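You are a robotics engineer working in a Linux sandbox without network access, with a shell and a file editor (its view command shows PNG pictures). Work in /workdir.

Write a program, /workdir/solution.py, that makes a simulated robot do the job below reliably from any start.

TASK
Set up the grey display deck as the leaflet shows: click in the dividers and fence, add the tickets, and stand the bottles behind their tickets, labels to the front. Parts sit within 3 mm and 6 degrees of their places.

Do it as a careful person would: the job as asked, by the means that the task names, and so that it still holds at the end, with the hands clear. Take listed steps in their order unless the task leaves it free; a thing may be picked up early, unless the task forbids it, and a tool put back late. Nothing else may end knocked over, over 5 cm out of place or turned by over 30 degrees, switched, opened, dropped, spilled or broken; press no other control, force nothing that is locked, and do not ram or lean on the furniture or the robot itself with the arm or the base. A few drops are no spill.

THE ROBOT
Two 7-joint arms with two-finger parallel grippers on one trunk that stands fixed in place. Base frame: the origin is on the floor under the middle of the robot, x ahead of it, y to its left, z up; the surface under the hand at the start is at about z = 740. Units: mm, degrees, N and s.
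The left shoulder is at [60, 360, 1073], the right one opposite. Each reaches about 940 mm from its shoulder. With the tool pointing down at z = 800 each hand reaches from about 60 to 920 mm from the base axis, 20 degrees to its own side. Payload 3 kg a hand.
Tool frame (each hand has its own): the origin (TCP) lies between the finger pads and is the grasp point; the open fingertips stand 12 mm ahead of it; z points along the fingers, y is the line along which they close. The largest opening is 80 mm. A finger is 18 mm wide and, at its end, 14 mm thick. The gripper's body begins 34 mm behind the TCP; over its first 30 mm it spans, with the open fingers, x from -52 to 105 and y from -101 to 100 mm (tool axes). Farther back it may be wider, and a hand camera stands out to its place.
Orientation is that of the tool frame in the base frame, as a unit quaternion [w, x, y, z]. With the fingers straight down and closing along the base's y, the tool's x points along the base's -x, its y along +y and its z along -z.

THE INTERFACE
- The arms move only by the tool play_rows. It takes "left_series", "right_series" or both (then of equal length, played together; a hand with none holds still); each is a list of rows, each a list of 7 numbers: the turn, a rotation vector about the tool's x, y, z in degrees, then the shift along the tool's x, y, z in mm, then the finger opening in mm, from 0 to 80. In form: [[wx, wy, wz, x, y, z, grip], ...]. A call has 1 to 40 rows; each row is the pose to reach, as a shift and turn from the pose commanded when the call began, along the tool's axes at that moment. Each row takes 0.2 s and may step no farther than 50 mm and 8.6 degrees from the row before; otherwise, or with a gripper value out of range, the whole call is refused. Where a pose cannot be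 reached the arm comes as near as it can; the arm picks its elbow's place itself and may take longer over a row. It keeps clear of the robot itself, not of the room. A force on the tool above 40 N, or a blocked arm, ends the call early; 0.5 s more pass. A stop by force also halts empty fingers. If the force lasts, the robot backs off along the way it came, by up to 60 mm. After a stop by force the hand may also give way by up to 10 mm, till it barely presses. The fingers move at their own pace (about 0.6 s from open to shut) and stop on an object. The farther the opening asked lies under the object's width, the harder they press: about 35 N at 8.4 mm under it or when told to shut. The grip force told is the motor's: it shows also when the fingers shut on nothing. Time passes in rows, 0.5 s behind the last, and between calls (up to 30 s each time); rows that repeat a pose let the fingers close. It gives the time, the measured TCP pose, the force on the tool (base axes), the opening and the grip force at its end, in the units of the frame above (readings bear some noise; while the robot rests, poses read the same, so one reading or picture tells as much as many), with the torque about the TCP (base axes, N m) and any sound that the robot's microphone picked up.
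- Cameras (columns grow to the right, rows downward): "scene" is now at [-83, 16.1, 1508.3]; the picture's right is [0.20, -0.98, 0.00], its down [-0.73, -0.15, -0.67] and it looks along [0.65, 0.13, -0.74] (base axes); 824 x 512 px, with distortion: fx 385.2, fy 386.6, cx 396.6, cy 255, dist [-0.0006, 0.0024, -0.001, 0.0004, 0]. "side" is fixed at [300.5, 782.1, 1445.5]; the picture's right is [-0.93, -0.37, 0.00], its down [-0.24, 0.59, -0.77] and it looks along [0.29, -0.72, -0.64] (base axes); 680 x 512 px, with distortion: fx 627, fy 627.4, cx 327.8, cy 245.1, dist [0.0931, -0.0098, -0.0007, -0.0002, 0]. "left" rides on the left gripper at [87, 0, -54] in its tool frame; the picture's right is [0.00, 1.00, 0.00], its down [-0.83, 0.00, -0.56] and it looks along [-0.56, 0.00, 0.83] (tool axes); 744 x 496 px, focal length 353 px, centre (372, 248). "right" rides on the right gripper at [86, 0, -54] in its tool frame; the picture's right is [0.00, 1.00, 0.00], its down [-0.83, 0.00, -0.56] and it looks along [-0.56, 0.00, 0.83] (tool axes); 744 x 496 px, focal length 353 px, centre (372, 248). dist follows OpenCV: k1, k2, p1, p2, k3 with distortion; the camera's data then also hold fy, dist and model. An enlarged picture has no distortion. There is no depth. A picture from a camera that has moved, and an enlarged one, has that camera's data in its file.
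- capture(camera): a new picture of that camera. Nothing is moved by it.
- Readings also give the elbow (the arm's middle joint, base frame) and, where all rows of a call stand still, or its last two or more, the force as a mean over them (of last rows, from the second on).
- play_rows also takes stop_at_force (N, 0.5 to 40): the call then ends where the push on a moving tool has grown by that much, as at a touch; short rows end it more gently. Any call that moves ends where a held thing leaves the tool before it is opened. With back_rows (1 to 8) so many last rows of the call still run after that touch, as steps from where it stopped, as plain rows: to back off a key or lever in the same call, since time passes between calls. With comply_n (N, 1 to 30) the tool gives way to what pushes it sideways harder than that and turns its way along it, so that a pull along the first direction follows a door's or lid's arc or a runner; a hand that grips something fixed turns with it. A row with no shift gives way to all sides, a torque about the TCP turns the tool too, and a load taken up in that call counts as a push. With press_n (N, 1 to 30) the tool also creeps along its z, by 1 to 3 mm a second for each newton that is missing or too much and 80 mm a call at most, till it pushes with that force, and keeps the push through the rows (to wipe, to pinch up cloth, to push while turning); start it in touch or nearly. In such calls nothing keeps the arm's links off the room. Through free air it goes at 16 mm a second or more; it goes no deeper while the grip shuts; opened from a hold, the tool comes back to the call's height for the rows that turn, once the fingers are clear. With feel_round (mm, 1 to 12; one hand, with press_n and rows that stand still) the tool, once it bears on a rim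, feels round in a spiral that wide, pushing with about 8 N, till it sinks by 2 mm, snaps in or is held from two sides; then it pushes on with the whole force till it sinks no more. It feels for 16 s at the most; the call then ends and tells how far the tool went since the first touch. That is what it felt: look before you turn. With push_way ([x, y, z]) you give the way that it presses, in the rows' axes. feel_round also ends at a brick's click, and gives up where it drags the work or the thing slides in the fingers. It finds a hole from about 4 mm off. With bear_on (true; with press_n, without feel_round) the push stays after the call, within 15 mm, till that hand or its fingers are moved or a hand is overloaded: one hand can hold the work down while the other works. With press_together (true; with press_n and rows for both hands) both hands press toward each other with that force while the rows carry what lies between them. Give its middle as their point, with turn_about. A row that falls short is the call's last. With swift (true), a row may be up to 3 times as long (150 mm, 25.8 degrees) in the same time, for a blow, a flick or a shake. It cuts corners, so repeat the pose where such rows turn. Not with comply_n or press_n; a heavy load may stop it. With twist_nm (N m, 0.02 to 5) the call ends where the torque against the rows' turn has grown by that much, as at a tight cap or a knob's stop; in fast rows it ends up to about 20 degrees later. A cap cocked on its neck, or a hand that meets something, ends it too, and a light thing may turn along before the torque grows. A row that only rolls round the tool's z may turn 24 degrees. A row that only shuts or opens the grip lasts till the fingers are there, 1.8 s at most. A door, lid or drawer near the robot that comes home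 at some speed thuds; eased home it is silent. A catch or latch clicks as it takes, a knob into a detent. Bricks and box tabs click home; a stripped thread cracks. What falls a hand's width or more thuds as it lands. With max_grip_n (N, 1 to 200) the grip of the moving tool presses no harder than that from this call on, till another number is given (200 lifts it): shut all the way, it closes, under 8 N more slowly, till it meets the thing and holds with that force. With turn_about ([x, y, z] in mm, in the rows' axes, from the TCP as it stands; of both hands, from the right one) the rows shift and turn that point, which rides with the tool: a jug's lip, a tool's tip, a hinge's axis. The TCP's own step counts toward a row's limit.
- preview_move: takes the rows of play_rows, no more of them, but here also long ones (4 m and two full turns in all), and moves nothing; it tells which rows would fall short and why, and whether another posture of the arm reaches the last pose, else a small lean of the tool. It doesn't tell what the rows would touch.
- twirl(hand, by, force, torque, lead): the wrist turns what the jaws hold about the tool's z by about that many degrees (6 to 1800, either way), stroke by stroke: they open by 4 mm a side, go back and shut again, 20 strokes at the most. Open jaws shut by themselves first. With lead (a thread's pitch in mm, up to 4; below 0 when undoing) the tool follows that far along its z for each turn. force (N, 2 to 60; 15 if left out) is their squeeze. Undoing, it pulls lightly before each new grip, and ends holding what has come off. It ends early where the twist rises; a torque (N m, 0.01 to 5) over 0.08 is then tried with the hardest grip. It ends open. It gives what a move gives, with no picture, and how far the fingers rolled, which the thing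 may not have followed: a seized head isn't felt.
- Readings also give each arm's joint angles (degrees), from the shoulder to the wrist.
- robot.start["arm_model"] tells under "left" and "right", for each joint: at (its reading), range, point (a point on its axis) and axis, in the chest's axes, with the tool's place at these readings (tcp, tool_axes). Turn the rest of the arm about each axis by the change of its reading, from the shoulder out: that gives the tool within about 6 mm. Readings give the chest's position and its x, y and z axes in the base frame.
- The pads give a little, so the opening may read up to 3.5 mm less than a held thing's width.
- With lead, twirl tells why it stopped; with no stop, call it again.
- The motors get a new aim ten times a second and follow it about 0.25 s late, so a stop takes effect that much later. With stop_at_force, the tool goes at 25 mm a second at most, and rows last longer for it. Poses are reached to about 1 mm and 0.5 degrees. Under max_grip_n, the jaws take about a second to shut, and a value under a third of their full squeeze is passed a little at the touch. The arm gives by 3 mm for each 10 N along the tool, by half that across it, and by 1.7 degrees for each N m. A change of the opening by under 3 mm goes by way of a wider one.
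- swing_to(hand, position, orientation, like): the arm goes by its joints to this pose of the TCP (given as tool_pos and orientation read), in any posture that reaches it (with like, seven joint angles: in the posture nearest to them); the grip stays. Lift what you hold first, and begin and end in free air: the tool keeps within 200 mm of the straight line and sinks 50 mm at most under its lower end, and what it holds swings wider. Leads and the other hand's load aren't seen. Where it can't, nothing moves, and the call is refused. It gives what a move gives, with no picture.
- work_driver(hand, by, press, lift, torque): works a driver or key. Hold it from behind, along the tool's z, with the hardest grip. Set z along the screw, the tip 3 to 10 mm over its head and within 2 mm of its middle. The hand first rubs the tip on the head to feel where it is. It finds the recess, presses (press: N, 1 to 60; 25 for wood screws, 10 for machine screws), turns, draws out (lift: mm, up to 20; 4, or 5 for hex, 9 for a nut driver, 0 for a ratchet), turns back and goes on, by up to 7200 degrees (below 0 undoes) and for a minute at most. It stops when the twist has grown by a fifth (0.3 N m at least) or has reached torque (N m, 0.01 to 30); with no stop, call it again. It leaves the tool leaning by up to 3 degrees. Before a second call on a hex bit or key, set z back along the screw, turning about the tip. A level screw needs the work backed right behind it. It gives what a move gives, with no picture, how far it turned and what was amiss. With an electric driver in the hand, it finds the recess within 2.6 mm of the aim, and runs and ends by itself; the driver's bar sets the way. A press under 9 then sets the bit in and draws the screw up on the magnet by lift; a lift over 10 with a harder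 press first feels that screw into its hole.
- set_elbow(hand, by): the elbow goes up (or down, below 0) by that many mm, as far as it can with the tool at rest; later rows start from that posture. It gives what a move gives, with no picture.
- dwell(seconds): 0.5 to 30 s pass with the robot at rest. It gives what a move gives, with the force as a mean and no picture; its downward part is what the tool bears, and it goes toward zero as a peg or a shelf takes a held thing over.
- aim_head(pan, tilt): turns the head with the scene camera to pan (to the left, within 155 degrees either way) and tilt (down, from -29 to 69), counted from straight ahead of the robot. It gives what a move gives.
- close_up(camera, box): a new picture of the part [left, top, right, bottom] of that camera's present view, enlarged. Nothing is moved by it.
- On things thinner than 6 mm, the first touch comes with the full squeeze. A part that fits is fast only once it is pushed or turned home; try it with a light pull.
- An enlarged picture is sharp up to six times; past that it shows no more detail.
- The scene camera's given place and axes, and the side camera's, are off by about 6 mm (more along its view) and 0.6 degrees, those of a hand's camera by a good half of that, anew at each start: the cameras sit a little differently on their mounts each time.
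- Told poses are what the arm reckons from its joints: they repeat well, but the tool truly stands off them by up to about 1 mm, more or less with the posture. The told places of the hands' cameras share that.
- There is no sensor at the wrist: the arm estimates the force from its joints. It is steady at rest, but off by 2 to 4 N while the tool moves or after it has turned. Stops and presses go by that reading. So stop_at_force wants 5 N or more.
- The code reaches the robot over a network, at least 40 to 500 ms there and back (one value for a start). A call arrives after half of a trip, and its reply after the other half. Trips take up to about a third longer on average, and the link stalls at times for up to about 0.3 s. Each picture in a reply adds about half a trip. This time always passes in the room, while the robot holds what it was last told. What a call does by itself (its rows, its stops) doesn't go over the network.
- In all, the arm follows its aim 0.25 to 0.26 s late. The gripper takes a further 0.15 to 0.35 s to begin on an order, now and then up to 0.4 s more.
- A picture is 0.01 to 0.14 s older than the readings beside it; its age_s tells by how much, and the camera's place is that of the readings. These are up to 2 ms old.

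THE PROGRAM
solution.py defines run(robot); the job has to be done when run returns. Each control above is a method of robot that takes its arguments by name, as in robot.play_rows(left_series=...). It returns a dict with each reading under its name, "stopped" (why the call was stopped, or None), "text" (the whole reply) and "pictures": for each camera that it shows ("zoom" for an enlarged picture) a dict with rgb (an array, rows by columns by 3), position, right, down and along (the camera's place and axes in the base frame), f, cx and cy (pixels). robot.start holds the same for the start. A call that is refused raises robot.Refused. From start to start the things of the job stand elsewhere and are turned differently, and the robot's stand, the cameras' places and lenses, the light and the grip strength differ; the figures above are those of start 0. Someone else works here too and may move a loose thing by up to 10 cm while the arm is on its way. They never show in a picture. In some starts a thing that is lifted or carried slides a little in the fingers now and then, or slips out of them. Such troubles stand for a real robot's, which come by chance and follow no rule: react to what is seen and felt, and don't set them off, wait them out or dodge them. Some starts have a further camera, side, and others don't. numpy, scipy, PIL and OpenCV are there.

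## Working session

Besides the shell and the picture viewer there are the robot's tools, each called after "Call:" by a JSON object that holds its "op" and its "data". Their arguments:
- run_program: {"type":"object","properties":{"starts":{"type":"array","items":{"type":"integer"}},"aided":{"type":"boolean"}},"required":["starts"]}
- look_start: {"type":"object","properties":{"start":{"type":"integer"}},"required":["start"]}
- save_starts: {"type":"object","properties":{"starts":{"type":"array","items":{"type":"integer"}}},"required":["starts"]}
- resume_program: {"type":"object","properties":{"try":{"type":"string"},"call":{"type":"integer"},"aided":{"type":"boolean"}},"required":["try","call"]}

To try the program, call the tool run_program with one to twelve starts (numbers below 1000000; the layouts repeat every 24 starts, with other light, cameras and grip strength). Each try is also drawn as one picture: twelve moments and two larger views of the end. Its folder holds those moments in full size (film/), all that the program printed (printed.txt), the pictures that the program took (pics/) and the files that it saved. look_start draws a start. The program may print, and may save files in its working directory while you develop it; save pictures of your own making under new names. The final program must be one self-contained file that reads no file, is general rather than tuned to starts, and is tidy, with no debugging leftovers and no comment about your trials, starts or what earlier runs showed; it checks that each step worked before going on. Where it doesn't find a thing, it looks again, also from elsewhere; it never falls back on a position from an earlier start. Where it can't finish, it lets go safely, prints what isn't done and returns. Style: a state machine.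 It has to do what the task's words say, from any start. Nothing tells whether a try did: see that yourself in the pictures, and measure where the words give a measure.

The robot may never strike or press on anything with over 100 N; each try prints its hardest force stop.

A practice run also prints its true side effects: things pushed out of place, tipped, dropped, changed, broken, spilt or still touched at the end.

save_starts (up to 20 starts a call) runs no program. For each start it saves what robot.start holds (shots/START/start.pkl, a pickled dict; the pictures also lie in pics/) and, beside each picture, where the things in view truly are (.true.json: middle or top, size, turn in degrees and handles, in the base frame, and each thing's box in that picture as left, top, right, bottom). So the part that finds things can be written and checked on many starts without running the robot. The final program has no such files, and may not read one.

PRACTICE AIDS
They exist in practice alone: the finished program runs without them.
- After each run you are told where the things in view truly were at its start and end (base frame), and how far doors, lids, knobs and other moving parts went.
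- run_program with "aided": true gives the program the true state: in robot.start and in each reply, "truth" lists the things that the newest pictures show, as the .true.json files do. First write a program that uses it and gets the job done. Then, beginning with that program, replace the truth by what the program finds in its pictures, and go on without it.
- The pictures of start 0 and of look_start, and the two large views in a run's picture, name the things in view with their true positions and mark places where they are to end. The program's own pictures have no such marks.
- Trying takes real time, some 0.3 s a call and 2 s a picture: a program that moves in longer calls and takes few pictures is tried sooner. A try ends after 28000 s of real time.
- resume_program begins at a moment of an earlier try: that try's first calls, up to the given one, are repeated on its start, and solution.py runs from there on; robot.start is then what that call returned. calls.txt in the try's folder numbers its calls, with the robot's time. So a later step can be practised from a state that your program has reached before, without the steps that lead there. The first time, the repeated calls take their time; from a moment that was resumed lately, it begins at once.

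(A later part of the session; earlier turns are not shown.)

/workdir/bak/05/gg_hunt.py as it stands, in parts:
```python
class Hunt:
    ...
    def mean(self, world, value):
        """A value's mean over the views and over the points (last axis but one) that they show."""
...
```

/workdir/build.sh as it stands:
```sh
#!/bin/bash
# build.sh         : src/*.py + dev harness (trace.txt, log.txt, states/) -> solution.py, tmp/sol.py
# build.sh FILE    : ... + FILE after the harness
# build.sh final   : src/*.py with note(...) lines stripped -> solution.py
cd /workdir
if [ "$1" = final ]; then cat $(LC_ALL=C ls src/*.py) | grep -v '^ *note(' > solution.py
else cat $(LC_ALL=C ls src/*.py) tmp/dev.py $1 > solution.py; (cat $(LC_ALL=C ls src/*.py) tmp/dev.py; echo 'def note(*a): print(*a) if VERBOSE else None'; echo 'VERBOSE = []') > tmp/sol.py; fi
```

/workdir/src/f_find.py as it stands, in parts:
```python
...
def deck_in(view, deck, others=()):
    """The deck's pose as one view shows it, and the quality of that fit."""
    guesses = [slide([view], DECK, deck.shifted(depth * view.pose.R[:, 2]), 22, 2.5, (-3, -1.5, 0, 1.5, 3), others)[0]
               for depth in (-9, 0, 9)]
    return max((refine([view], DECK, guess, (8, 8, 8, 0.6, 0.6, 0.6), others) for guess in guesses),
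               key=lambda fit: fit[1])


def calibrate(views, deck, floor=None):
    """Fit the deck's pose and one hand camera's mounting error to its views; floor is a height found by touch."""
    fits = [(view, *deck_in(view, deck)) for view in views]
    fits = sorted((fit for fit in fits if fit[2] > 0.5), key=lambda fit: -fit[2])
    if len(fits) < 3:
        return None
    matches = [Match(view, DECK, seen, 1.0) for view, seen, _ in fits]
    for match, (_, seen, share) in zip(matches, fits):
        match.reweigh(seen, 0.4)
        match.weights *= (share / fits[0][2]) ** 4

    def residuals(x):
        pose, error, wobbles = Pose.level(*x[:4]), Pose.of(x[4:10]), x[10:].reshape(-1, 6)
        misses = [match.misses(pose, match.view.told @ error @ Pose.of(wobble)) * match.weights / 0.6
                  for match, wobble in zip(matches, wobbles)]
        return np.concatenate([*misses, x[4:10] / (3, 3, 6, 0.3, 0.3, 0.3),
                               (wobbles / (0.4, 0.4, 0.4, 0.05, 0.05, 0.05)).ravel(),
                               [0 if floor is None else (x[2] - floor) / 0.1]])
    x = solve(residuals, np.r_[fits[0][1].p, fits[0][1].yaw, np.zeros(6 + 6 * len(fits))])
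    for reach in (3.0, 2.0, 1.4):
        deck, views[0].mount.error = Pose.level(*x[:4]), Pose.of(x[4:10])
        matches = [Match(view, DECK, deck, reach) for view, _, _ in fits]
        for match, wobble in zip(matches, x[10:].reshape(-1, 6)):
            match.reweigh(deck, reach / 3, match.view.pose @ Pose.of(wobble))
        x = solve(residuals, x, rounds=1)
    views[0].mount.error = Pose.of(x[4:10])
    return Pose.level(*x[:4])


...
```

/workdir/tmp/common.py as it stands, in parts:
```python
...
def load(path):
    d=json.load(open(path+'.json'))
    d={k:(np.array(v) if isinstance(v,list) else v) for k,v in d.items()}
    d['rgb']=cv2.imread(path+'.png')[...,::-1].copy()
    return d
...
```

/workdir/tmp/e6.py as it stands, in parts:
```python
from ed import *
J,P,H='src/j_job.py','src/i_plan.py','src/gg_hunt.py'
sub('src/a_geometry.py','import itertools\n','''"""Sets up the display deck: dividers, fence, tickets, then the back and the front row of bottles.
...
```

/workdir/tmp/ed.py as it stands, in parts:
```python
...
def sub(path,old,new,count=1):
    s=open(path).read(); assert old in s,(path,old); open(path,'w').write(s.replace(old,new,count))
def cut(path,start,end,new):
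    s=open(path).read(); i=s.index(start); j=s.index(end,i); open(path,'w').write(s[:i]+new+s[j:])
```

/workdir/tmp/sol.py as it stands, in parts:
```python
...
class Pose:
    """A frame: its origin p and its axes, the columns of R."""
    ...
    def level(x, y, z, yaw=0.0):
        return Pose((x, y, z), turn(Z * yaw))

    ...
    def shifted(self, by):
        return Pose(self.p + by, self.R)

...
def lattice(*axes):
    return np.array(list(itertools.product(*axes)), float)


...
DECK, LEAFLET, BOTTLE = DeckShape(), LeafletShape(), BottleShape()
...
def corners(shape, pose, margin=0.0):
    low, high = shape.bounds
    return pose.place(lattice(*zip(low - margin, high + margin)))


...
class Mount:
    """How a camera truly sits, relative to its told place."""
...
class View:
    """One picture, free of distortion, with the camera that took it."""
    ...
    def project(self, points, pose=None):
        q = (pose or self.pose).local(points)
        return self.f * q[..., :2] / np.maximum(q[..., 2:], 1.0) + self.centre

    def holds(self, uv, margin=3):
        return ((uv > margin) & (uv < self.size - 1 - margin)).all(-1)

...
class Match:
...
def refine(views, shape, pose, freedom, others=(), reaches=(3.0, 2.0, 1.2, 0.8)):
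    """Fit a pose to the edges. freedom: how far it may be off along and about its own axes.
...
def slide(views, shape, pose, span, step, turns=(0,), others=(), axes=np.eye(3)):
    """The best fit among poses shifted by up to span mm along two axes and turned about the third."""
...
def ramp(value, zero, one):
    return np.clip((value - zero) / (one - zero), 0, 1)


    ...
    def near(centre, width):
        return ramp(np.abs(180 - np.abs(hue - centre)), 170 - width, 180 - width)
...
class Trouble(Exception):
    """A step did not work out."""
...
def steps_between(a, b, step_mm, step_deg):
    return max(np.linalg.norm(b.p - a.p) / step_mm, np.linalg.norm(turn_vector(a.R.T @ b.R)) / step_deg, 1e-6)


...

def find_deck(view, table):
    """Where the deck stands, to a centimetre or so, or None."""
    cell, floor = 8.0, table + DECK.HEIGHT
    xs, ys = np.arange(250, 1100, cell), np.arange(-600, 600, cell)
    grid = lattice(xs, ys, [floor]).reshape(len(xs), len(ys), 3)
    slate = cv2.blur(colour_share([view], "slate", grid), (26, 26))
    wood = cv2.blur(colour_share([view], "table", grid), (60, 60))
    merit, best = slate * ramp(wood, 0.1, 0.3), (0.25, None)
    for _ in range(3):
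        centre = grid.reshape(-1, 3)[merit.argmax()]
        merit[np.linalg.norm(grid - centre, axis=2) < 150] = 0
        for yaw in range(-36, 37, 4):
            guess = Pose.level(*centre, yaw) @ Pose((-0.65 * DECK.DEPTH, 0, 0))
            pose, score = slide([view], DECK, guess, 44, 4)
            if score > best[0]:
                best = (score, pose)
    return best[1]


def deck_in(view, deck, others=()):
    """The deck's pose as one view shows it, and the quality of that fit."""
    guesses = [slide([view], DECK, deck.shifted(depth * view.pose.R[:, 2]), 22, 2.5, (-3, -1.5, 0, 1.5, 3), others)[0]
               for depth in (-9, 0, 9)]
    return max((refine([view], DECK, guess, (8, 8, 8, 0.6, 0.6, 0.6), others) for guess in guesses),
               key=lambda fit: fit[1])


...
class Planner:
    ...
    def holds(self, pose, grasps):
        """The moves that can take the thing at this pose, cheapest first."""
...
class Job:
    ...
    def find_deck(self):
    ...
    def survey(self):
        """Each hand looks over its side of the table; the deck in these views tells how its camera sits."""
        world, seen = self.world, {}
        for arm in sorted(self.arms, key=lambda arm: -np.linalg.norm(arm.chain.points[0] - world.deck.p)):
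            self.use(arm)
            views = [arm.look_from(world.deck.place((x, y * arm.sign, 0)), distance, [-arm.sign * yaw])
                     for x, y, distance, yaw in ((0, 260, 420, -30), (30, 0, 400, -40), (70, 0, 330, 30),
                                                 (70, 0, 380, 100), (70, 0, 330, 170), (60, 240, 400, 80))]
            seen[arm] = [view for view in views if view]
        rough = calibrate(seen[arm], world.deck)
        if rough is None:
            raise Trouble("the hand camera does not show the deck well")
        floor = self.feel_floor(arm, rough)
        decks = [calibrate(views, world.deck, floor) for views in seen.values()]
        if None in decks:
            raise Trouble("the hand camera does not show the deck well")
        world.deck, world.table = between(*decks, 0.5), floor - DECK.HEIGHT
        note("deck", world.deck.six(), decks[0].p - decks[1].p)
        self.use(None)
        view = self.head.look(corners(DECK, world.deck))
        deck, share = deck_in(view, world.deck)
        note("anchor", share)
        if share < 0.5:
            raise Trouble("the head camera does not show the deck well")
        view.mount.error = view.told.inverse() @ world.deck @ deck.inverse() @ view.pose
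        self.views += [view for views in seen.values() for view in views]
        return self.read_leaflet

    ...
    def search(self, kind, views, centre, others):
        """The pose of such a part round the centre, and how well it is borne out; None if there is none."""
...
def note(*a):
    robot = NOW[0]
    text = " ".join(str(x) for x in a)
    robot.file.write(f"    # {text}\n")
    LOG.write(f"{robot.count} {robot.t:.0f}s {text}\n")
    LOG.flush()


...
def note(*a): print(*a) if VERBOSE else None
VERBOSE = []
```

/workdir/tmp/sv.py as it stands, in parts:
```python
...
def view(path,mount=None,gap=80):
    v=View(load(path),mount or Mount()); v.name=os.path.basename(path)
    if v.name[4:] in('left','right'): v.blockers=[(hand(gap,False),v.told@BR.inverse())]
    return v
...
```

View /workdir/tmp/o.png

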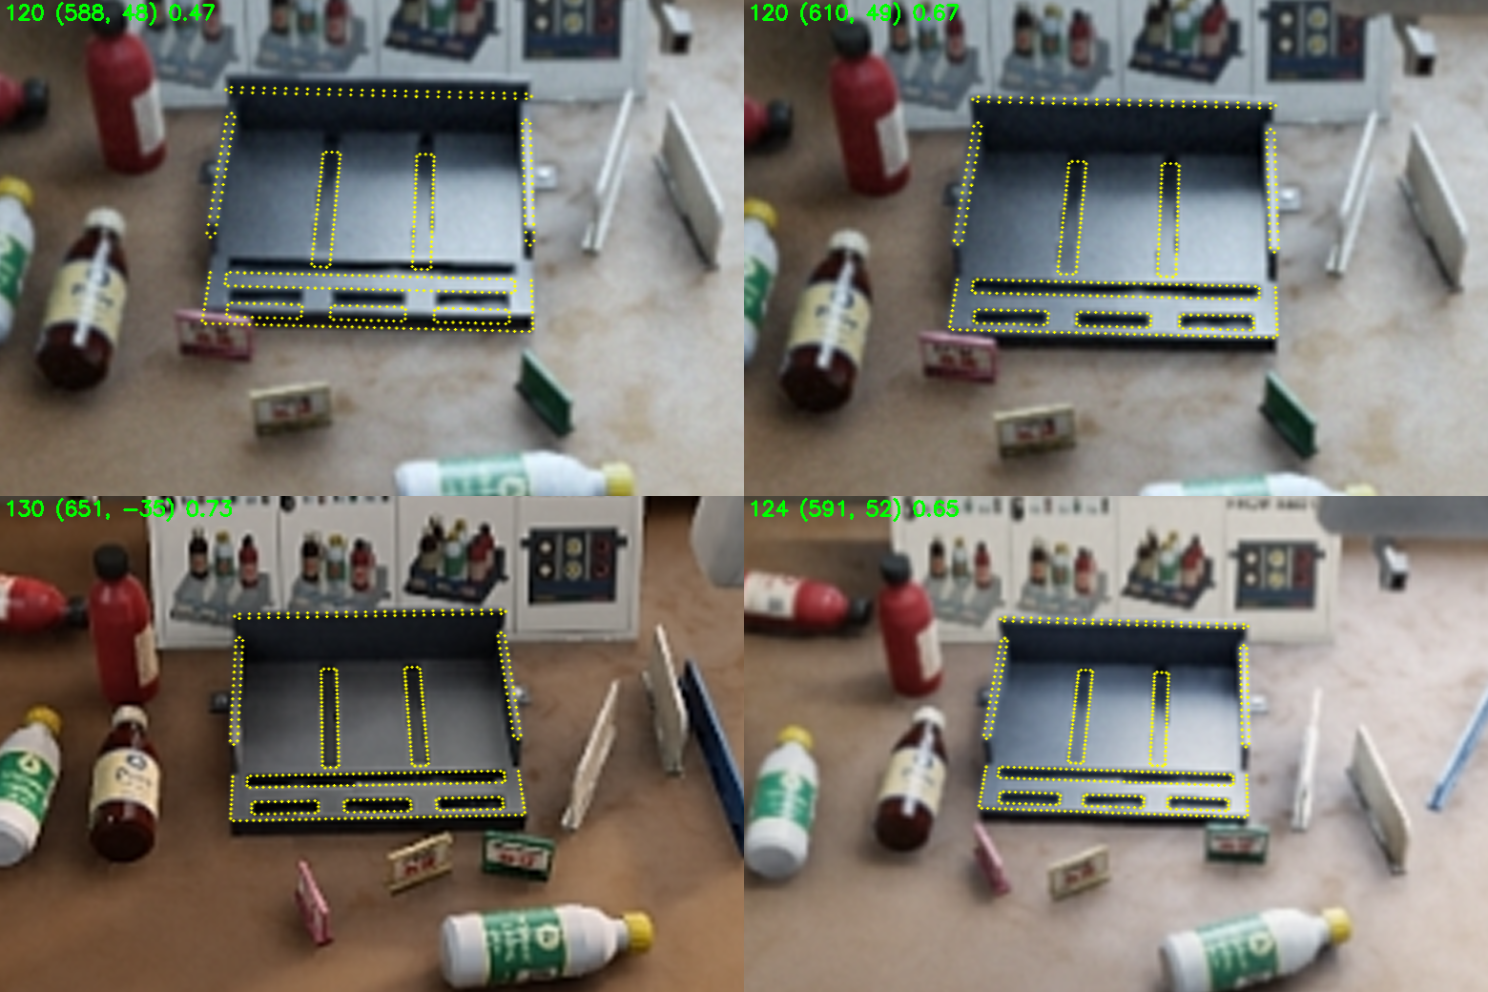

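```bash
cd /workdir && grep -n '"slate"\|"table"' src/*.py; cat tmp/ed.py; grep -n "def corners" -A6 src/*.py; cat src/g_search.py
```

```text
src/cc_colours.py:21:        "table": near(wood_hue, 14) * ramp(strength, 0.03, 0.07) * ramp(light, -1.3, -1.0),
src/cc_colours.py:22:        "slate": near(135, 30) * ramp(strength, 0.06, 0.14) * ramp(strength, 0.7, 0.5),
src/f_find.py:10:    slate = cv2.blur(colour_share([view], "slate", grid), (26, 26))
src/f_find.py:11:    wood = cv2.blur(colour_share([view], "table", grid), (60, 60))
src/g_search.py:153:        bare = (patch.layer("table", 0) > 0.4).astype(np.uint8)
import os
os.chdir('/workdir')
def sub(path,old,new,count=1):
    s=open(path).read(); assert old in s,(path,old); open(path,'w').write(s.replace(old,new,count))
def cut(path,start,end,new):
    s=open(path).read(); i=s.index(start); j=s.index(end,i); open(path,'w').write(s[:i]+new+s[j:])
src/b_shapes.py:231:def corners(shape, pose, margin=0.0):
src/b_shapes.py-232-    low, high = shape.bounds
src/b_shapes.py-233-    return pose.place(lattice(*zip(low - margin, high + margin)))
src/b_shapes.py-234-
src/b_shapes.py-235-
# ----------------------------------------------------------------------------
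# Finding and measuring the parts
# ----------------------------------------------------------------------------

class Patch:
    """What several views show at given heights over a rectangle of the table."""
    CELL = 2.0

    def __init__(self, views, level, low, high, ignored):
        self.views, self.level, self.low = views, level, np.array(low, float)
        self.size = tuple(int(n) for n in np.subtract(high, low) / self.CELL)
        self.masks = [view.uncovered(ignored) for view in views]
        self.layers = {}

    def flatten(self, view, image, height):
        """The image laid on the level plane at this height; columns run along x and rows along y."""
        R = view.pose.R
        to_camera = np.column_stack([R[0] * self.CELL, R[1] * self.CELL,
                                     view.pose.local([*self.low, self.level + height])])
        lens = np.array([[view.f, 0, view.centre[0]], [0, view.f, view.centre[1]], [0, 0, 1]])
        flags = cv2.INTER_LINEAR | cv2.WARP_INVERSE_MAP
        return unpacked(cv2.warpPerspective(image, lens @ to_camera, self.size, flags=flags))

    def layer(self, what, height):
        """A material's share, or for "edges" their doubled direction, as a mean over the views."""
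        if (what, height) not in self.layers:
            total, count = 0, 0
            for view, mask in zip(self.views, self.masks):
                shown = cv2.erode(self.flatten(view, mask, height), np.ones((3, 3)))
                if what == "edges":
                    seen = edge_ways(self.flatten(view, view.tone, height), 0.04)
                else:
                    seen = self.flatten(view, view.colours[what], height)[..., None]
                total, count = total + seen * shown[..., None], count + shown[..., None]
            self.layers[what, height] = cv2.GaussianBlur(total / np.maximum(count, 1.5), (0, 0), 0.8)
        return self.layers[what, height]

    def along(self, what, points, yaw, ways=None):
        """The layer's mean at these points, turned by yaw, for each place of their origin."""
        cells = np.rint(points @ turn(Z * yaw).T / self.CELL).astype(int)
        reach, total = int(np.abs(cells[:, :2]).max()), np.zeros(self.size[::-1], np.float32)
        for height in np.unique(cells[:, 2]):
            layer, here = self.layer(what, height * self.CELL), cells[:, 2] == height
            if ways is not None:
                angle = 2 * np.radians(yaw + ways + 90)
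                layer = cv2.transform(layer, np.array([[np.cos(angle), np.sin(angle)]]))
            layer = cv2.copyMakeBorder(layer, reach, reach, reach, reach, cv2.BORDER_CONSTANT)
            for column, row in cells[here, :2] + reach:
                total += layer[row:row + self.size[1], column:column + self.size[0]]
        return total / len(points)

    def merit(self, kind, rest, yaw):
        paints = [self.along(material, rest.place(points), yaw) for material, points in kind.paints]
        if kind.shape is BOTTLE:
            return (paints[0] + 0.1) * (paints[1] + 0.4) * (paints[2] + 0.3)
        return (paints[0] + 0.2) * self.along("edges", rest.place(kind.shape.ridges), yaw, 0)

    def guesses(self, kind, rest, count):
        """The likeliest poses of a kind of part that rests in this way."""
        reach = np.abs(rest.place(np.vstack([points for _, points in kind.paints]))[:, :2]).max()
        period = 360 if rest.lean > 1 else 0 if kind.shape is BOTTLE else 180
        yaws = np.linspace(0, period, 1 + int(period * reach / 230), endpoint=False)
        best, best_yaw = np.full(self.size[::-1], -1.0), np.zeros(self.size[::-1])
        for yaw in yaws:
            merit = self.merit(kind, rest, yaw)
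            best_yaw[merit > best] = yaw
            best = np.maximum(best, merit)
        found = []
        for _ in range(count):
            row, column = np.unravel_index(best.argmax(), best.shape)
            x, y = self.low + self.CELL * np.array([column, row])
            found.append((best[row, column], Pose.level(x, y, self.level, best_yaw[row, column])))
            cv2.circle(best, (int(column), int(row)), int(max(reach / 2, 22) / self.CELL), -1, -1)
        return found


def showing(views, shape, pose, others):
    """The views that show a part's middle, nearest first."""
    centre = middle(shape, pose)[None]
    views = [view for view in views if view.holds(view.project(centre), 0) and not view.hidden(centre, others)]
    return sorted(views, key=lambda view: -view.scale(centre[0]))


def settle(views, shape, pose, others, span=6.0, turns=(-3, 0, 3)):
    """Fit the pose of a resting part, and tell what share of its edges the views bear out."""
    views = showing(views, shape, pose, others)[:7] or views[:len(views) == 1]
    if not views:
        return pose, 0.0
    pose = slide(views, shape, pose, span, 1.5, turns, others)[0]
    freedom = np.abs(np.array([[4, 4, 0.5], [0, 0, 3]]) @ pose.R).ravel()
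    return refine(views, shape, pose, np.where(freedom > 0.3, freedom, 0), others)


def borne_out(views, shape, pose, others):
    """The share of a part's edges that the views show at this pose, or less if one of its ends is missing."""
    matches = [Match(view, shape, pose, 1.2, others) for view in views]
    low, high = shape.bounds
    axis = (high - low).argmax()
    expected = np.concatenate([m.expected[:, axis] for m in matches])
    shown = np.concatenate([m.points[m.agreeing(pose), axis] for m in matches])
    shares = [len(shown) / max(len(expected), 20)]
    for end in (low[axis], high[axis]):
        count = (np.abs(expected - end) < 14).sum()
        shares.append(0.25 + (np.abs(shown - end) < 14).sum() / count if count > 5 else 1)
    return min(shares)


def fit_held(views, shape, meant, tool, others):
    """The pose of a held part and how well it is borne out; it counts as having slid between the pads
    only if that fits clearly better. A bottle hangs straight from its cap."""
    fits = [refine(views, shape, meant, (2, 1, 1, 0.7, 0.3, 0.3 * (shape is not BOTTLE)), others)[0]]
    for turns, swing in [((0,), 0.7)] + [((-12, -9, -6, -3, 3, 6, 9, 12), 3)] * (shape is not BOTTLE):
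        slid = slide(views, shape, meant, 12, 1.5, turns, others, tool.R.T[[0, 2, 1]])[0]
        freedom = np.abs(np.array([[3, 0.7, 2], [0.7, swing, 0.5]]) @ tool.R.T @ meant.R).ravel()
        fits.append(refine(views, shape, slid, freedom, others)[0])
    shares = [borne_out(views, shape, pose, others) for pose in fits]
    doubts = [min(0.025 * steps_between(meant, pose, 3, 1.5), 0.14) for pose in fits]
    note("  fits", *["%.2f%s" % (s, (meant.inverse() @ p).six()[[0, 2, 4]]) for s, p in zip(shares, fits)])
    best = np.argmax(np.subtract(shares, doubts))
    return fits[best], shares[best]


def overlap(shape, pose, bodies, margin=0.5):
    points = pose.place(shape.skin)
    return any(other.distance(at.local(points)).min() < margin for other, at in bodies)


def find_parts(patch, kinds, known):
    """Things of these kinds (a kind may be listed twice) that a patch shows beside the known bodies."""
    guesses = [(merit, kind, level @ rest) for kind in dict.fromkeys(kinds)
               for rest in kind.shape.rests[:2 if kind.shape is BOTTLE else 1]
               for merit, level in patch.guesses(kind, rest, 2 + 2 * kinds.count(kind))]
    found, missing = [], list(kinds)
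    for merit, kind, pose in sorted(guesses, key=lambda guess: -guess[0]):
        bodies = [(thing.shape, thing.pose) for thing in found]
        if merit > 0.35 and kind in missing and not overlap(kind.shape, pose, bodies):
            pose = face(patch.views, TICKET, pose, known + bodies)[0] if kind.shape is TICKET else pose
            pose, share = settle(patch.views, kind.shape, pose, known + bodies)
            note("  guess", kind.name, "%.2f %.2f" % (merit, share), middle(kind.shape, pose).round())
            if share > 0.42 and merit * share > 0.22:
                found.append(Thing(kind, pose))
                missing.remove(kind)
    for thing in found:
        others = known + [(other.shape, other.pose) for other in found if other is not thing]
        thing.pose = face(patch.views, thing.shape, thing.pose, others)[0]
    return found


class TableMap:
    """Where the table is bare but for the known parts."""

    def __init__(self, patch, things):
        bare = (patch.layer("table", 0) > 0.4).astype(np.uint8)
        for thing in things:
            cells = (corners(thing.shape, thing.pose, 18)[:, :2] - patch.low) / patch.CELL
            cv2.fillConvexPoly(bare, cv2.convexHull(cells.astype(np.int32)), 1)
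        bare = np.pad(cv2.medianBlur(bare, 5)[1:-1, 1:-1], 1)
        self.room = cv2.distanceTransform(bare, cv2.DIST_L2, 3) * patch.CELL
        self.low, self.cell = patch.low, patch.CELL

    def bare_around(self, points):
        """How far the bare table reaches round the points."""
        return sample(self.room, (points[..., :2] - self.low) / self.cell)
```

```bash
cd /workdir/tmp && python3 - <<'E'
from ed import *
cut('src/f_find.py','def find_deck','def deck_in','''def find_deck(view, table):
    """Where the deck stands, to two centimetres or so, or None."""
    guesses = [Pose.level(*place, yaw) for place in lattice((450, 650), (-300, -100, 100, 300), [table + DECK.HEIGHT])
               for yaw in range(-36, 37, 4)]
    fits = [slide([view], DECK, guess, 104, 5.2) for guess in guesses
            if view.holds(view.project(corners(DECK, guess))).all()]
    pose, score = max(fits, key=lambda fit: fit[1], default=(None, 0))
    note("find_deck %.2f" % score, pose and pose.six())
    return pose if score > 0.42 else None


''')
sub('src/f_find.py','''    guesses = [slide([view], DECK, deck.shifted(depth * view.pose.R[:, 2]), 22, 2.5, (-3, -1.5, 0, 1.5, 3), others)[0]''','''    guesses = [slide([view], DECK, deck.shifted(depth * view.pose.R[:, 2]), 35, 2.5, (-3, -1.5, 0, 1.5, 3), others)[0]''')
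sub('src/cc_colours.py','''        "slate": near(135, 30) * ramp(strength, 0.06, 0.14) * ramp(strength, 0.7, 0.5),\n''','')
sub('src/j_job.py','''        if None in decks:
            raise Trouble("the hand camera does not show the deck well")
''','''        if None in decks or steps_between(*decks, 4, 1) > 1:
            raise Trouble("the hand cameras do not agree on the deck")
''')
sub('src/j_job.py','if share < 0.5:\n            raise Trouble("the head camera','if share < 0.58:\n            raise Trouble("the head camera')
E
cd /workdir && grep -n "deck_in" src/*.py; ./build.sh; cat > tmp/t_deck2.py <<'E'
from common import *
from sol import *
import sol,glob,sys,time
sol.VERBOSE.append(1)
files=[s+'/pics/000_scene' for s in sorted(glob.glob('/workdir/shots/*'),key=lambda s:int(s.split('/')[-1]))]+[f'/workdir/runs/025_start68/pics/{n}_scene' for n in ('004','006','008')]
import io,contextlib
for p in files[int(sys.argv[1])::int(sys.argv[2])]:
    v=View(load(p),Mount()); t0=time.time(); b=io.StringIO()
    with contextlib.redirect_stdout(b): d=find_deck(v,740)
    print(p.split('/')[3], b.getvalue().split()[1], None if d is None else d.six()[[0,1,5]].round(), '%.1f'%(time.time()-t0),flush=True)
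E
cd tmp && (timeout 560 python3 t_deck2.py 0 2 > e0.txt & timeout 560 python3 t_deck2.py 1 2 > e1.txt; wait); sort -n e0.txt e1.txt | paste - - - | cut -c1-140
```

```text
src/f_find.py:16:def deck_in(view, deck, others=()):
src/f_find.py:26:    fits = [(view, *deck_in(view, deck)) for view in views]
src/j_job.py:114:        deck, share = deck_in(view, world.deck)
0 0.64 [577.  58.   0.] 4.2	1 0.64 [577.  -1.   0.] 4.0	2 0.62 [629. 105.   0.] 3.4
3 0.65 [640. 152.   0.] 3.4	4 0.57 [572.  43.   0.] 4.0	5 0.65 [640.  90.   0.] 3.9
6 0.68 [629. 110.   0.] 3.9	7 0.65 [629. 105.   0.] 4.0	8 0.66 [640.  58.   0.] 4.0
9 0.65 [588.  43.   0.] 4.0	10 0.54 [634. -53.   0.] 4.1	11 0.64 [588. 105.   0.] 4.1
12 0.70 [603.  -4.   0.] 3.8	13 0.68 [634.   6.   0.] 3.5	14 0.64 [692.  58.   0.] 4.2
15 0.64 [582.  58.   0.] 4.1	16 0.65 [588.  53.   0.] 4.5	17 0.65 [588.  95.   0.] 4.2
18 0.58 [582.  48.   0.] 4.1	19 0.68 [588. 147.   0.] 4.3	20 0.66 [577. 110.   0.] 3.9
21 0.69 [593. 100.   0.] 3.5	22 0.66 [582.  -4.   0.] 4.0	23 0.62 [567.  38.   0.] 4.2
24 0.71 [582.  48.   0.] 4.2	025_start68 0.60 [598. 105.   0.] 3.9	025_start68 0.61 [593. 100.   0.] 4.0
025_start68 0.63 [588.  95.   0.] 3.9	25 0.60 [582.  -6.   0.] 4.2	26 0.65 [629. 100.   0.] 4.4
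27 0.67 [629. 157.   0.] 4.5	100 0.68 [593.  53.   0.] 3.7	101 0.67 [629. 116.   0.] 3.6
102 0.66 [634. 100.   0.] 4.6	103 0.60 [640.  95.   0.] 4.7	104 0.69 [640.  53.   0.] 4.2
105 0.63 [593.  43.   0.] 4.2	106 0.65 [624. -64.   0.] 4.1	107 0.69 [572. 110.   0.] 4.2
108 0.71 [588.  -6.   0.] 3.4	109 0.71 [634. -17.   0.] 3.4	110 0.60 [686.  32.   0.] 3.9
111 0.71 [588.  53.   0.] 3.9	112 0.65 [582.  43.   0.] 4.0	113 0.64 [567. 100.   0.] 3.9
114 0.67 [593.  43.   0.] 3.9	115 0.67 [582. 168.   0.] 4.3	116 0.68 [593. 110.   0.] 4.1
117 0.67 [588. 100.   0.] 3.4	118 0.69 [603.  -1.   0.] 4.0	119 0.68 [598.  43.   0.] 3.9
120 0.60 [608.  48.   0.] 3.9	121 0.69 [588.  -1.   0.] 4.0	122 0.60 [640. 100.   0.] 4.0
123 0.59 [645. 152.   0.] 4.0	124 0.64 [593.  53.   0.] 4.1	125 0.64 [640. 105.   0.] 3.5
126 0.67 [640. 100.   0.] 4.0	127 0.61 [624.  95.   0.] 4.1	128 0.64 [655.  53.   0.] 4.1
129 0.55 [567.  58.   0.] 4.1	130 0.64 [650. -32.   0.] 4.1	131 0.70 [572.  95.   0.] 4.2
132 0.68 [577.   4.   0.] 4.1	133 0.68 [645.   1.   0.] 3.4	134 0.63 [697.  48.   0.] 3.9
135 0.54 [572.  48.   0.] 4.1	136 0.65 [588.  48.   0.] 4.0	137 0.67 [577. 105.   0.] 4.1
138 0.66 [582.  32.   0.] 4.3	139 0.66 [588. 152.   0.] 4.2	140 0.66 [593. 105.   0.] 4.3
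141 0.62 [588. 110.   0.] 3.6	142 0.54 [572. -12.   0.] 4.1	143 0.65 [588.  48.   0.] 4.0
144 0.64 [588.  38.   0.] 4.0	145 0.66 [582.   4.   0.] 4.1	146 0.68 [619. 105.   0.] 3.8
147 0.54 [619. 136.   0.] 4.1	148 0.71 [588.  53.   0.] 3.9	149 0.70 [645. 100.   0.] 3.4
150 0.58 [634. 105.   0.] 4.2	151 0.61 [624.  95.   0.] 4.0	152 0.70 [645.  58.   0.] 3.8
153 0.64 [588.  48.   0.] 4.0	154 0.64 [629. -48.   0.] 4.0	155 0.68 [588. 105.   0.] 4.0
156 0.60 [593.  -4.   0.] 3.7	157 0.69 [650.   1.   0.] 3.4	158 0.69 [692.  43.   0.] 4.0
159 0.69 [598.  53.   0.] 4.0		
```

```bash
cd /workdir/tmp && python3 - <<'E'
from ed import *
sub('src/f_find.py','def deck_in(view, deck, others=()):','def deck_in(view, deck):')
cut('src/f_find.py','    guesses = [slide([view], DECK, deck.shifted','def calibrate','''    guesses = [slide([view], DECK, deck.shifted(depth * view.pose.R[:, 2]), 35, 2.5, (-3, -1.5, 0, 1.5, 3))[0]
               for depth in (-9, 0, 9)]
    return max((refine([view], DECK, guess, (8, 8, 8, 0.6, 0.6, 0.6)) for guess in guesses), key=lambda fit: fit[1])


''')
E
cd /workdir && ./build.sh && cd tmp && cat > t_light.py <<'E'
from common import *
import glob,re
def stats(p):
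    rgb=load(p)['rgb']; log=np.log(cv2.GaussianBlur(rgb.astype(np.float32),(0,0),0.9)+8)
    a,b,l=log[...,0]-log[...,1],log[...,2]-log[...,1],log.max(2)
    h,w=l.shape; s=(slice(h//3,h*3//4),slice(w//4,w*3//4))
    noise=np.median(np.abs(rgb[s].astype(float)-cv2.GaussianBlur(rgb,(0,0),1.5)[s]))
    return np.median(a[s]),np.median(b[s]),np.median(l[s]),(rgb.min(2)>245).mean()*10
rows={}
for d in glob.glob('/workdir/shots/1??')+glob.glob('/workdir/runs/*_start*'):
    n=int(re.search(r'(\d+)$',d).group(1))
    if n not in rows:
        try: rows[n]=np.array([stats(f'{d}/pics/000_{c}') for c in ('scene','left','right')])
        except Exception as e: pass
ns=sorted(rows); A=np.array([rows[n] for n in ns]); ran=np.array([n<100 for n in ns])
for c,cn in enumerate(('scene','left','right')):
  for k,kn in enumerate(('r-g','b-g','light','clip')):
    v=A[:,c,k]; o=np.argsort(v)
    print(cn,kn,'ran %.2f..%.2f'%(v[ran].min(),v[ran].max()),'low',[(ns[i],round(float(v[i]),2)) for i in o[:4]],'high',[(ns[i],round(float(v[i]),2)) for i in o[::-1][:4]])
E
python3 t_light.py
```

```text
scene r-g ran 0.04..0.23 low [(18, 0.04), (120, 0.05), (59, 0.05), (114, 0.05)] high [(130, 0.26), (49, 0.23), (57, 0.23), (106, 0.22)]
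scene b-g ran -0.29..-0.07 low [(49, -0.29), (159, -0.29), (130, -0.29), (63, -0.28)] high [(68, -0.07), (124, -0.09), (114, -0.09), (59, -0.09)]
scene light ran 4.57..5.27 low [(54, 4.57), (43, 4.6), (49, 4.65), (140, 4.68)] high [(67, 5.27), (102, 5.23), (46, 5.17), (7, 5.16)]
scene clip ran 0.00..0.58 low [(14, 0.0), (9, 0.0), (19, 0.0), (28, 0.0)] high [(147, 0.73), (67, 0.58), (7, 0.39), (137, 0.36)]
left r-g ran 0.03..0.26 low [(156, 0.02), (126, 0.02), (4, 0.03), (143, 0.03)] high [(66, 0.26), (51, 0.26), (123, 0.26), (16, 0.26)]
left b-g ran -0.34..-0.03 low [(66, -0.34), (51, -0.3), (26, -0.29), (14, -0.27)] high [(156, 0.04), (143, -0.03), (4, -0.03), (113, -0.04)]
left light ran 4.42..5.06 low [(49, 4.42), (30, 4.45), (145, 4.45), (130, 4.49)] high [(150, 5.09), (60, 5.06), (59, 5.0), (102, 5.0)]
left clip ran 0.00..0.13 low [(1, 0.0), (7, 0.0), (13, 0.0), (11, 0.0)] high [(144, 0.19), (156, 0.17), (15, 0.13), (111, 0.12)]
right r-g ran 0.04..0.22 low [(140, -0.0), (124, 0.01), (125, 0.02), (151, 0.02)] high [(51, 0.22), (49, 0.21), (16, 0.21), (148, 0.19)]
right b-g ran -0.25..0.01 low [(148, -0.26), (159, -0.26), (51, -0.25), (109, -0.24)] high [(68, 0.01), (124, -0.0), (155, -0.04), (113, -0.05)]
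right light ran 4.78..5.45 low [(43, 4.78), (106, 4.82), (26, 4.84), (140, 4.86)] high [(1, 5.45), (10, 5.45), (120, 5.43), (46, 5.36)]
right clip ran 0.00..1.33 low [(0, 0.0), (15, 0.0), (12, 0.0), (9, 0.0)] high [(1, 1.33), (10, 0.77), (118, 0.53), (64, 0.43)]
```

```bash
cd /workdir && rm -f tmp/resume.txt; ./build.sh && python3 tmp/lint.py; mkdir -p bak/09 && cp src/*.py bak/09/; cat tmp/sum.sh; cat tmp/lg
```

```text
unused def __matmul__
unused local edges {'eye'}
unused def __call__
attrs never read set()
2596 lines
#!/bin/bash
# sum.sh RUNPREFIX : troubles per run
for r in $(ls -d /workdir/runs/$1_* | sort -V); do echo "=== $(basename $r): moves $(grep -c '==' $r/log.txt) $(tail -1 $r/log.txt | cut -d' ' -f2-)"; awk '/==/{last=$0; sub(/ cost.*/,"",last); sub(/.*== /,"",last)} /DROP/{print "   " $0; drop=1} /dragged/{print "   " $0} /^[0-9]+ [0-9]+s [a-z_]+: /{if(!(drop&&/left the tool/))print "   " substr($0,1,130) "  <" last ">"; drop=0}' $r/log.txt; grep -h "leant\|Traceback" $r/trace.txt $r/printed.txt | cut -c1-200; done
#!/bin/bash
awk -v a=$2 -v b=$3 '$1>=a && $1<=b' /workdir/runs/$1/log.txt | grep -v "still\|  deck" | cut -c1-${4:-165}
```

Call:
{"op": "run_program", "data": {"starts": [120,124,130,140,147,156]}}

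```text
start 120: the program ran to its end; ended at 906 s after 517 calls; force stops 0; side effects: none; picture: runs/029_start120/film.png
truly, at the start (base frame, mm): pine price ticket middle [504.0, 95.0, 759.0], turned -77.0 degrees; small pine disinfectant bottle middle [597.0, 241.0, 762.0], turned -91.0 degrees; small pine disinfectant bottle middle [623.0, 402.0, 763.0], turned -92.0 degrees; whitener price ticket middle [520.0, -67.0, 759.0], turned 35.0 degrees; small fabric whitener bottle middle [626.0, 314.0, 762.0], turned -91.0 degrees; small fabric whitener bottle middle [438.0, -45.0, 762.0], turned -173.0 degrees; rose price ticket middle [564.0, 151.0, 759.0], turned -96.0 degrees; small rose floor cleaner bottle middle [795.0, 379.0, 763.0], turned -175.0 degrees; small rose floor cleaner bottle middle [755.0, 235.0, 811.0], turned 40.0 degrees; lane divider middle [719.0, -120.0, 769.0], turned -105.0 degrees; lane divider middle [705.0, -176.0, 769.0], turned -78.0 degrees; front fence middle [588.0, -245.0, 756.0], turned -9.0 degrees; thumb nut middle [680.0, 493.0, 747.0], turned 90.0 degrees; offer peg middle [560.0, 558.0, 752.0], turned 90.0 degrees; offer peg middle [620.0, 558.0, 752.0], turned 90.0 degrees
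truly, at the end (base frame, mm): pine price ticket middle [601.0, 121.0, 769.0], turned -90.0 degrees; small pine disinfectant bottle middle [672.0, 120.0, 829.0], turned -90.0 degrees; small pine disinfectant bottle middle [729.0, 121.0, 829.0], turned -88.0 degrees; whitener price ticket middle [601.0, 50.0, 769.0], turned -90.0 degrees; small fabric whitener bottle middle [670.0, 50.0, 829.0], turned -91.0 degrees; small fabric whitener bottle middle [728.0, 51.0, 829.0], turned -89.0 degrees; rose price ticket middle [601.0, -20.0, 769.0], turned -90.0 degrees; small rose floor cleaner bottle middle [672.0, -20.0, 829.0], turned -89.0 degrees; small rose floor cleaner bottle middle [729.0, -22.0, 829.0], turned -91.0 degrees; lane divider middle [704.0, 15.0, 779.0], turned -90.0 degrees; lane divider middle [704.0, 86.0, 779.0], turned -90.0 degrees; front fence middle [630.0, 50.0, 766.0], turned 90.0 degrees; offer peg middle [560.0, 558.0, 752.0], turned 90.0 degrees; drink mix name block middle [560.0, 645.0, 756.0], turned -85.0 degrees; offer peg middle [620.0, 558.0, 752.0], turned 90.0 degrees
The display is set up.

start 124: the program ran to its end; ended at 769 s after 469 calls; force stops 0; side effects: none; picture: runs/029_start124/film.png
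truly, at the start (base frame, mm): pine price ticket middle [523.0, 74.0, 759.0], turned -61.0 degrees; small pine disinfectant bottle middle [621.0, 220.0, 762.0], turned -92.0 degrees; small pine disinfectant bottle middle [622.0, 414.0, 763.0], turned -91.0 degrees; whitener price ticket middle [557.0, -51.0, 759.0], turned -92.0 degrees; small fabric whitener bottle middle [592.0, 325.0, 762.0], turned -85.0 degrees; small fabric whitener bottle middle [454.0, -64.0, 762.0], turned -160.0 degrees; rose price ticket middle [534.0, 146.0, 759.0], turned -151.0 degrees; small rose floor cleaner bottle middle [843.0, 372.0, 763.0], turned 171.0 degrees; small rose floor cleaner bottle middle [757.0, 243.0, 811.0], turned 44.0 degrees; lane divider middle [645.0, -113.0, 769.0], turned -99.0 degrees; lane divider middle [601.0, -169.0, 769.0], turned -76.0 degrees; front fence middle [704.0, -264.0, 756.0], turned -27.0 degrees; thumb nut middle [680.0, 493.0, 747.0], turned 90.0 degrees; offer peg middle [560.0, 558.0, 752.0], turned 90.0 degrees; offer peg middle [620.0, 558.0, 752.0], turned 90.0 degrees; thumb nut middle [710.0, 555.0, 747.0], turned 90.0 degrees
truly, at the end (base frame, mm): pine price ticket middle [601.0, 121.0, 769.0], turned -90.0 degrees; small pine disinfectant bottle middle [729.0, 121.0, 829.0], turned -88.0 degrees; small pine disinfectant bottle middle [672.0, 121.0, 829.0], turned -89.0 degrees; whitener price ticket middle [601.0, 50.0, 769.0], turned -90.0 degrees; small fabric whitener bottle middle [729.0, 51.0, 829.0], turned -89.0 degrees; small fabric whitener bottle middle [671.0, 49.0, 829.0], turned -91.0 degrees; rose price ticket middle [601.0, -21.0, 769.0], turned -90.0 degrees; small rose floor cleaner bottle middle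 [671.0, -19.0, 829.0], turned -90.0 degrees; small rose floor cleaner bottle middle [729.0, -20.0, 829.0], turned -91.0 degrees; lane divider middle [704.0, 15.0, 779.0], turned -90.0 degrees; lane divider middle [704.0, 86.0, 779.0], turned -90.0 degrees; front fence middle [630.0, 50.0, 766.0], turned 90.0 degrees; offer peg middle [560.0, 558.0, 752.0], turned 90.0 degrees; drink mix name block middle [560.0, 645.0, 756.0], turned -85.0 degrees; offer peg middle [620.0, 558.0, 752.0], turned 90.0 degrees
The display is set up.

start 130: the program ran to its end; ended at 1072 s after 611 calls; force stops 0; side effects: none; picture: runs/029_start130/film.png
truly, at the start (base frame, mm): pine price ticket middle [590.0, -76.0, 759.0], turned -65.0 degrees; small pine disinfectant bottle middle [681.0, 142.0, 762.0], turned -89.0 degrees; small pine disinfectant bottle middle [668.0, 315.0, 763.0], turned -92.0 degrees; whitener price ticket middle [595.0, -149.0, 759.0], turned -105.0 degrees; small fabric whitener bottle middle [682.0, 222.0, 762.0], turned -97.0 degrees; small fabric whitener bottle middle [511.0, -159.0, 762.0], turned -174.0 degrees; rose price ticket middle [554.0, 1.0, 759.0], turned -161.0 degrees; small rose floor cleaner bottle middle [900.0, 260.0, 763.0], turned 169.0 degrees; small rose floor cleaner bottle middle [806.0, 151.0, 811.0], turned 42.0 degrees; lane divider middle [689.0, -218.0, 769.0], turned -114.0 degrees; lane divider middle [751.0, -287.0, 769.0], turned -91.0 degrees; front fence middle [703.0, -322.0, 756.0], turned 3.0 degrees; thumb nut middle [730.0, 393.0, 747.0], turned 90.0 degrees; offer peg middle [610.0, 458.0, 752.0], turned 90.0 degrees; offer peg middle [670.0, 458.0, 752.0], turned 90.0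 degrees
truly, at the end (base frame, mm): pine price ticket middle [651.0, 20.0, 769.0], turned -90.0 degrees; small pine disinfectant bottle middle [722.0, 21.0, 829.0], turned -89.0 degrees; small pine disinfectant bottle middle [780.0, 21.0, 829.0], turned -91.0 degrees; whitener price ticket middle [651.0, -50.0, 769.0], turned -90.0 degrees; small fabric whitener bottle middle [721.0, -49.0, 829.0], turned -88.0 degrees; small fabric whitener bottle middle [780.0, -51.0, 829.0], turned -90.0 degrees; rose price ticket middle [651.0, -120.0, 769.0], turned -90.0 degrees; small rose floor cleaner bottle middle [720.0, -121.0, 829.0], turned -90.0 degrees; small rose floor cleaner bottle middle [778.0, -121.0, 829.0], turned -91.0 degrees; lane divider middle [755.0, -85.0, 779.0], turned -90.0 degrees; lane divider middle [755.0, -15.0, 779.0], turned -90.0 degrees; front fence middle [680.0, -50.0, 766.0], turned 90.0 degrees; drink mix name block middle [610.0, 545.0, 756.0], turned -85.0 degrees; offer peg middle [610.0, 458.0, 752.0], turned 90.0 degrees
The display is set up.

start 140: the program ran to its end; ended at 914 s after 472 calls; force stops 0; side effects: none; picture: runs/029_start140/film.png
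truly, at the start (base frame, mm): pine price ticket middle [507.0, 148.0, 759.0], turned -104.0 degrees; small pine disinfectant bottle middle [634.0, 281.0, 762.0], turned -91.0 degrees; small pine disinfectant bottle middle [565.0, 455.0, 763.0], turned -82.0 degrees; whitener price ticket middle [499.0, 81.0, 759.0], turned 8.0 degrees; small fabric whitener bottle middle [625.0, 364.0, 762.0], turned -91.0 degrees; small fabric whitener bottle middle [531.0, -101.0, 762.0], turned -178.0 degrees; rose price ticket middle [508.0, 226.0, 759.0], turned 3.0 degrees; small rose floor cleaner bottle middle [850.0, 425.0, 763.0], turned 168.0 degrees; small rose floor cleaner bottle middle [756.0, 304.0, 811.0], turned 34.0 degrees; lane divider middle [670.0, -64.0, 769.0], turned -110.0 degrees; lane divider middle [709.0, -128.0, 769.0], turned -76.0 degrees; front fence middle [716.0, -225.0, 756.0], turned 11.0 degrees; offer peg middle [560.0, 608.0, 752.0], turned 90.0 degrees; thumb nut middle [680.0, 543.0, 747.0], turned 90.0 degrees; offer peg middle [620.0, 608.0, 752.0], turned 90.0 degrees
truly, at the end (base frame, mm): pine price ticket middle [601.0, 171.0, 769.0], turned -90.0 degrees; small pine disinfectant bottle middle [671.0, 172.0, 829.0], turned -90.0 degrees; small pine disinfectant bottle middle [730.0, 172.0, 829.0], turned -88.0 degrees; whitener price ticket middle [601.0, 101.0, 769.0], turned -90.0 degrees; small fabric whitener bottle middle [673.0, 100.0, 829.0], turned -90.0 degrees; small fabric whitener bottle middle [730.0, 101.0, 829.0], turned -90.0 degrees; rose price ticket middle [601.0, 30.0, 769.0], turned -90.0 degrees; small rose floor cleaner bottle middle [672.0, 29.0, 829.0], turned -90.0 degrees; small rose floor cleaner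 bottle middle [728.0, 29.0, 829.0], turned -91.0 degrees; lane divider middle [704.0, 136.0, 779.0], turned -90.0 degrees; lane divider middle [704.0, 65.0, 779.0], turned -90.0 degrees; front fence middle [630.0, 100.0, 766.0], turned 90.0 degrees; offer peg middle [560.0, 608.0, 752.0], turned 90.0 degrees; drink mix name block middle [560.0, 695.0, 756.0], turned -85.0 degrees; offer peg middle [620.0, 608.0, 752.0], turned 90.0 degrees
The display is set up.

start 147: the program ran to its end; ended at 862 s after 508 calls; force stops 0; side effects: none; picture: runs/029_start147/film.png
truly, at the start (base frame, mm): pine price ticket middle [559.0, 139.0, 759.0], turned -152.0 degrees; small pine disinfectant bottle middle [627.0, 322.0, 762.0], turned -92.0 degrees; small pine disinfectant bottle middle [608.0, 525.0, 763.0], turned -83.0 degrees; whitener price ticket middle [582.0, 55.0, 759.0], turned -80.0 degrees; small fabric whitener bottle middle [648.0, 415.0, 762.0], turned -86.0 degrees; small fabric whitener bottle middle [601.0, -65.0, 762.0], turned -179.0 degrees; rose price ticket middle [598.0, 207.0, 759.0], turned -93.0 degrees; small rose floor cleaner bottle middle [874.0, 481.0, 763.0], turned -173.0 degrees; small rose floor cleaner bottle middle [779.0, 392.0, 811.0], turned 165.0 degrees; lane divider middle [718.0, -14.0, 769.0], turned -95.0 degrees; lane divider middle [725.0, -66.0, 769.0], turned -101.0 degrees; front fence middle [843.0, -148.0, 756.0], turned 24.0 degrees
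truly, at the end (base frame, mm): pine price ticket middle [651.0, 221.0, 769.0], turned -90.0 degrees; small pine disinfectant bottle middle [781.0, 220.0, 829.0], turned -91.0 degrees; small pine disinfectant bottle middle [723.0, 221.0, 829.0], turned -90.0 degrees; whitener price ticket middle [651.0, 150.0, 769.0], turned -90.0 degrees; small fabric whitener bottle middle [721.0, 150.0, 829.0], turned -90.0 degrees; small fabric whitener bottle middle [780.0, 149.0, 829.0], turned -90.0 degrees; rose price ticket middle [651.0, 79.0, 769.0], turned -90.0 degrees; small rose floor cleaner bottle middle [721.0, 78.0, 829.0], turned -91.0 degrees; small rose floor cleaner bottle middle [779.0, 78.0, 829.0], turned -92.0 degrees; lane divider middle [755.0, 185.0, 779.0], turned -90.0 degrees; lane divider middle [755.0, 115.0, 779.0], turned -90.0 degrees; front fence middle [680.0, 150.0, 766.0], turned 90.0 degrees; offer peg middle [610.0, 658.0, 752.0], turned 90.0 degrees
The display is set up.

start 156: the program ran to its end; ended at 847 s after 441 calls; force stops 0; side effects: none; picture: runs/029_start156/film.png
truly, at the start (base frame, mm): pine price ticket middle [522.0, 9.0, 759.0], turned -63.0 degrees; small pine disinfectant bottle middle [601.0, 184.0, 762.0], turned -84.0 degrees; small pine disinfectant bottle middle [620.0, 351.0, 763.0], turned -97.0 degrees; whitener price ticket middle [563.0, -114.0, 759.0], turned -150.0 degrees; small fabric whitener bottle middle [626.0, 263.0, 762.0], turned -91.0 degrees; small fabric whitener bottle middle [448.0, -127.0, 762.0], turned -164.0 degrees; rose price ticket middle [510.0, 99.0, 759.0], turned -80.0 degrees; small rose floor cleaner bottle middle [857.0, 316.0, 763.0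], turned 157.0 degrees; small rose floor cleaner bottle middle [755.0, 185.0, 811.0], turned 40.0 degrees; lane divider middle [721.0, -169.0, 769.0], turned -85.0 degrees; lane divider middle [624.0, -238.0, 769.0], turned -92.0 degrees; front fence middle [769.0, -302.0, 756.0], turned 6.0 degrees; shelf display leaflet middle [916.0, -25.0, 873.0], turned -94.0 degrees
truly, at the end (base frame, mm): pine price ticket middle [601.0, 71.0, 769.0], turned -90.0 degrees; small pine disinfectant bottle middle [730.0, 71.0, 829.0], turned -89.0 degrees; small pine disinfectant bottle middle [673.0, 72.0, 829.0], turned -89.0 degrees; whitener price ticket middle [601.0, 0.0, 769.0], turned -90.0 degrees; small fabric whitener bottle middle [730.0, 0.0, 829.0], turned -92.0 degrees; small fabric whitener bottle middle [672.0, 0.0, 829.0], turned -90.0 degrees; rose price ticket middle [601.0, -70.0, 769.0], turned -90.0 degrees; small rose floor cleaner bottle middle [673.0, -71.0, 829.0], turned -90.0 degrees; small rose floor cleaner bottle middle [728.0, -70.0, 829.0], turned -90.0 degrees; lane divider middle [705.0, -35.0, 779.0], turned -90.0 degrees; lane divider middle [705.0, 35.0, 779.0], turned -90.0 degrees; front fence middle [630.0, 0.0, 766.0], turned 90.0 degrees; offer peg middle [560.0, 508.0, 752.0], turned 90.0 degrees; drink mix name block middle [560.0, 595.0, 756.0], turned -85.0 degrees; offer peg middle [620.0, 508.0, 752.0], turned 90.0 degrees; pine name block middle [632.0, 595.0, 756.0], turned -88.0 degrees
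The display is set up.
```

```bash
cd /workdir && tmp/sum.sh 029; grep -h "find_deck\|anchor\| deck \[" runs/029_*/log.txt | cut -c1-120
```

```text
=== 029_start120: moves 17 906s END real 938 s cpu 135 s
=== 029_start124: moves 17 769s END real 785 s cpu 108 s
=== 029_start130: moves 20 1072s END real 1105 s cpu 144 s
   220 404s inspect_plate: the rose ticket does not sit right   <the rose ticket right>
=== 029_start140: moves 17 914s END real 885 s cpu 107 s
=== 029_start147: moves 17 862s END real 853 s cpu 101 s
=== 029_start156: moves 17 847s END real 829 s cpu 101 s
3 7s find_deck 0.60 [608.4  48.  758.    0.    0.    0. ]
40 80s deck [587.5  50.1 758.1   0.    0.    0. ] [-1.2  0.4  0. ]
43 91s anchor 0.958963282937365
3 6s find_deck 0.64 [592.8  53.2 758.    0.    0.    0. ]
39 74s deck [587.8  49.3 758.1   0.    0.    0. ] [0.3 0.  0. ]
41 84s anchor 0.9676025917926566
3 6s find_deck 0.64 [650.  -32.4 758.    0.    0.    0. ]
39 79s deck [638.3 -49.7 758.    0.    0.   -0.1] [ 0.   0.8 -0. ]
41 89s anchor 0.9719222462203023
3 6s find_deck 0.65 [592.8 105.2 758.    0.    0.    0. ]
40 89s deck [587.9 101.4 758.    0.    0.    0.1] [ 0.2  1.1 -0. ]
42 98s anchor 0.9503239740820735
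4 7s find_deck 0.54 [618.8 136.4 758.    0.    0.    0. ]
42 82s deck [637.8 148.6 758.2   0.    0.    0.1] [-0.7  0.4 -0. ]
45 92s anchor 0.7991360691144709
3 7s find_deck 0.61 [592.8  -4.  758.    0.    0.    0. ]
40 88s deck [589.3  -0.8 758.4   0.    0.   -0.1] [-0.7  0.5 -0. ]
42 97s anchor 0.9416846652267818
```

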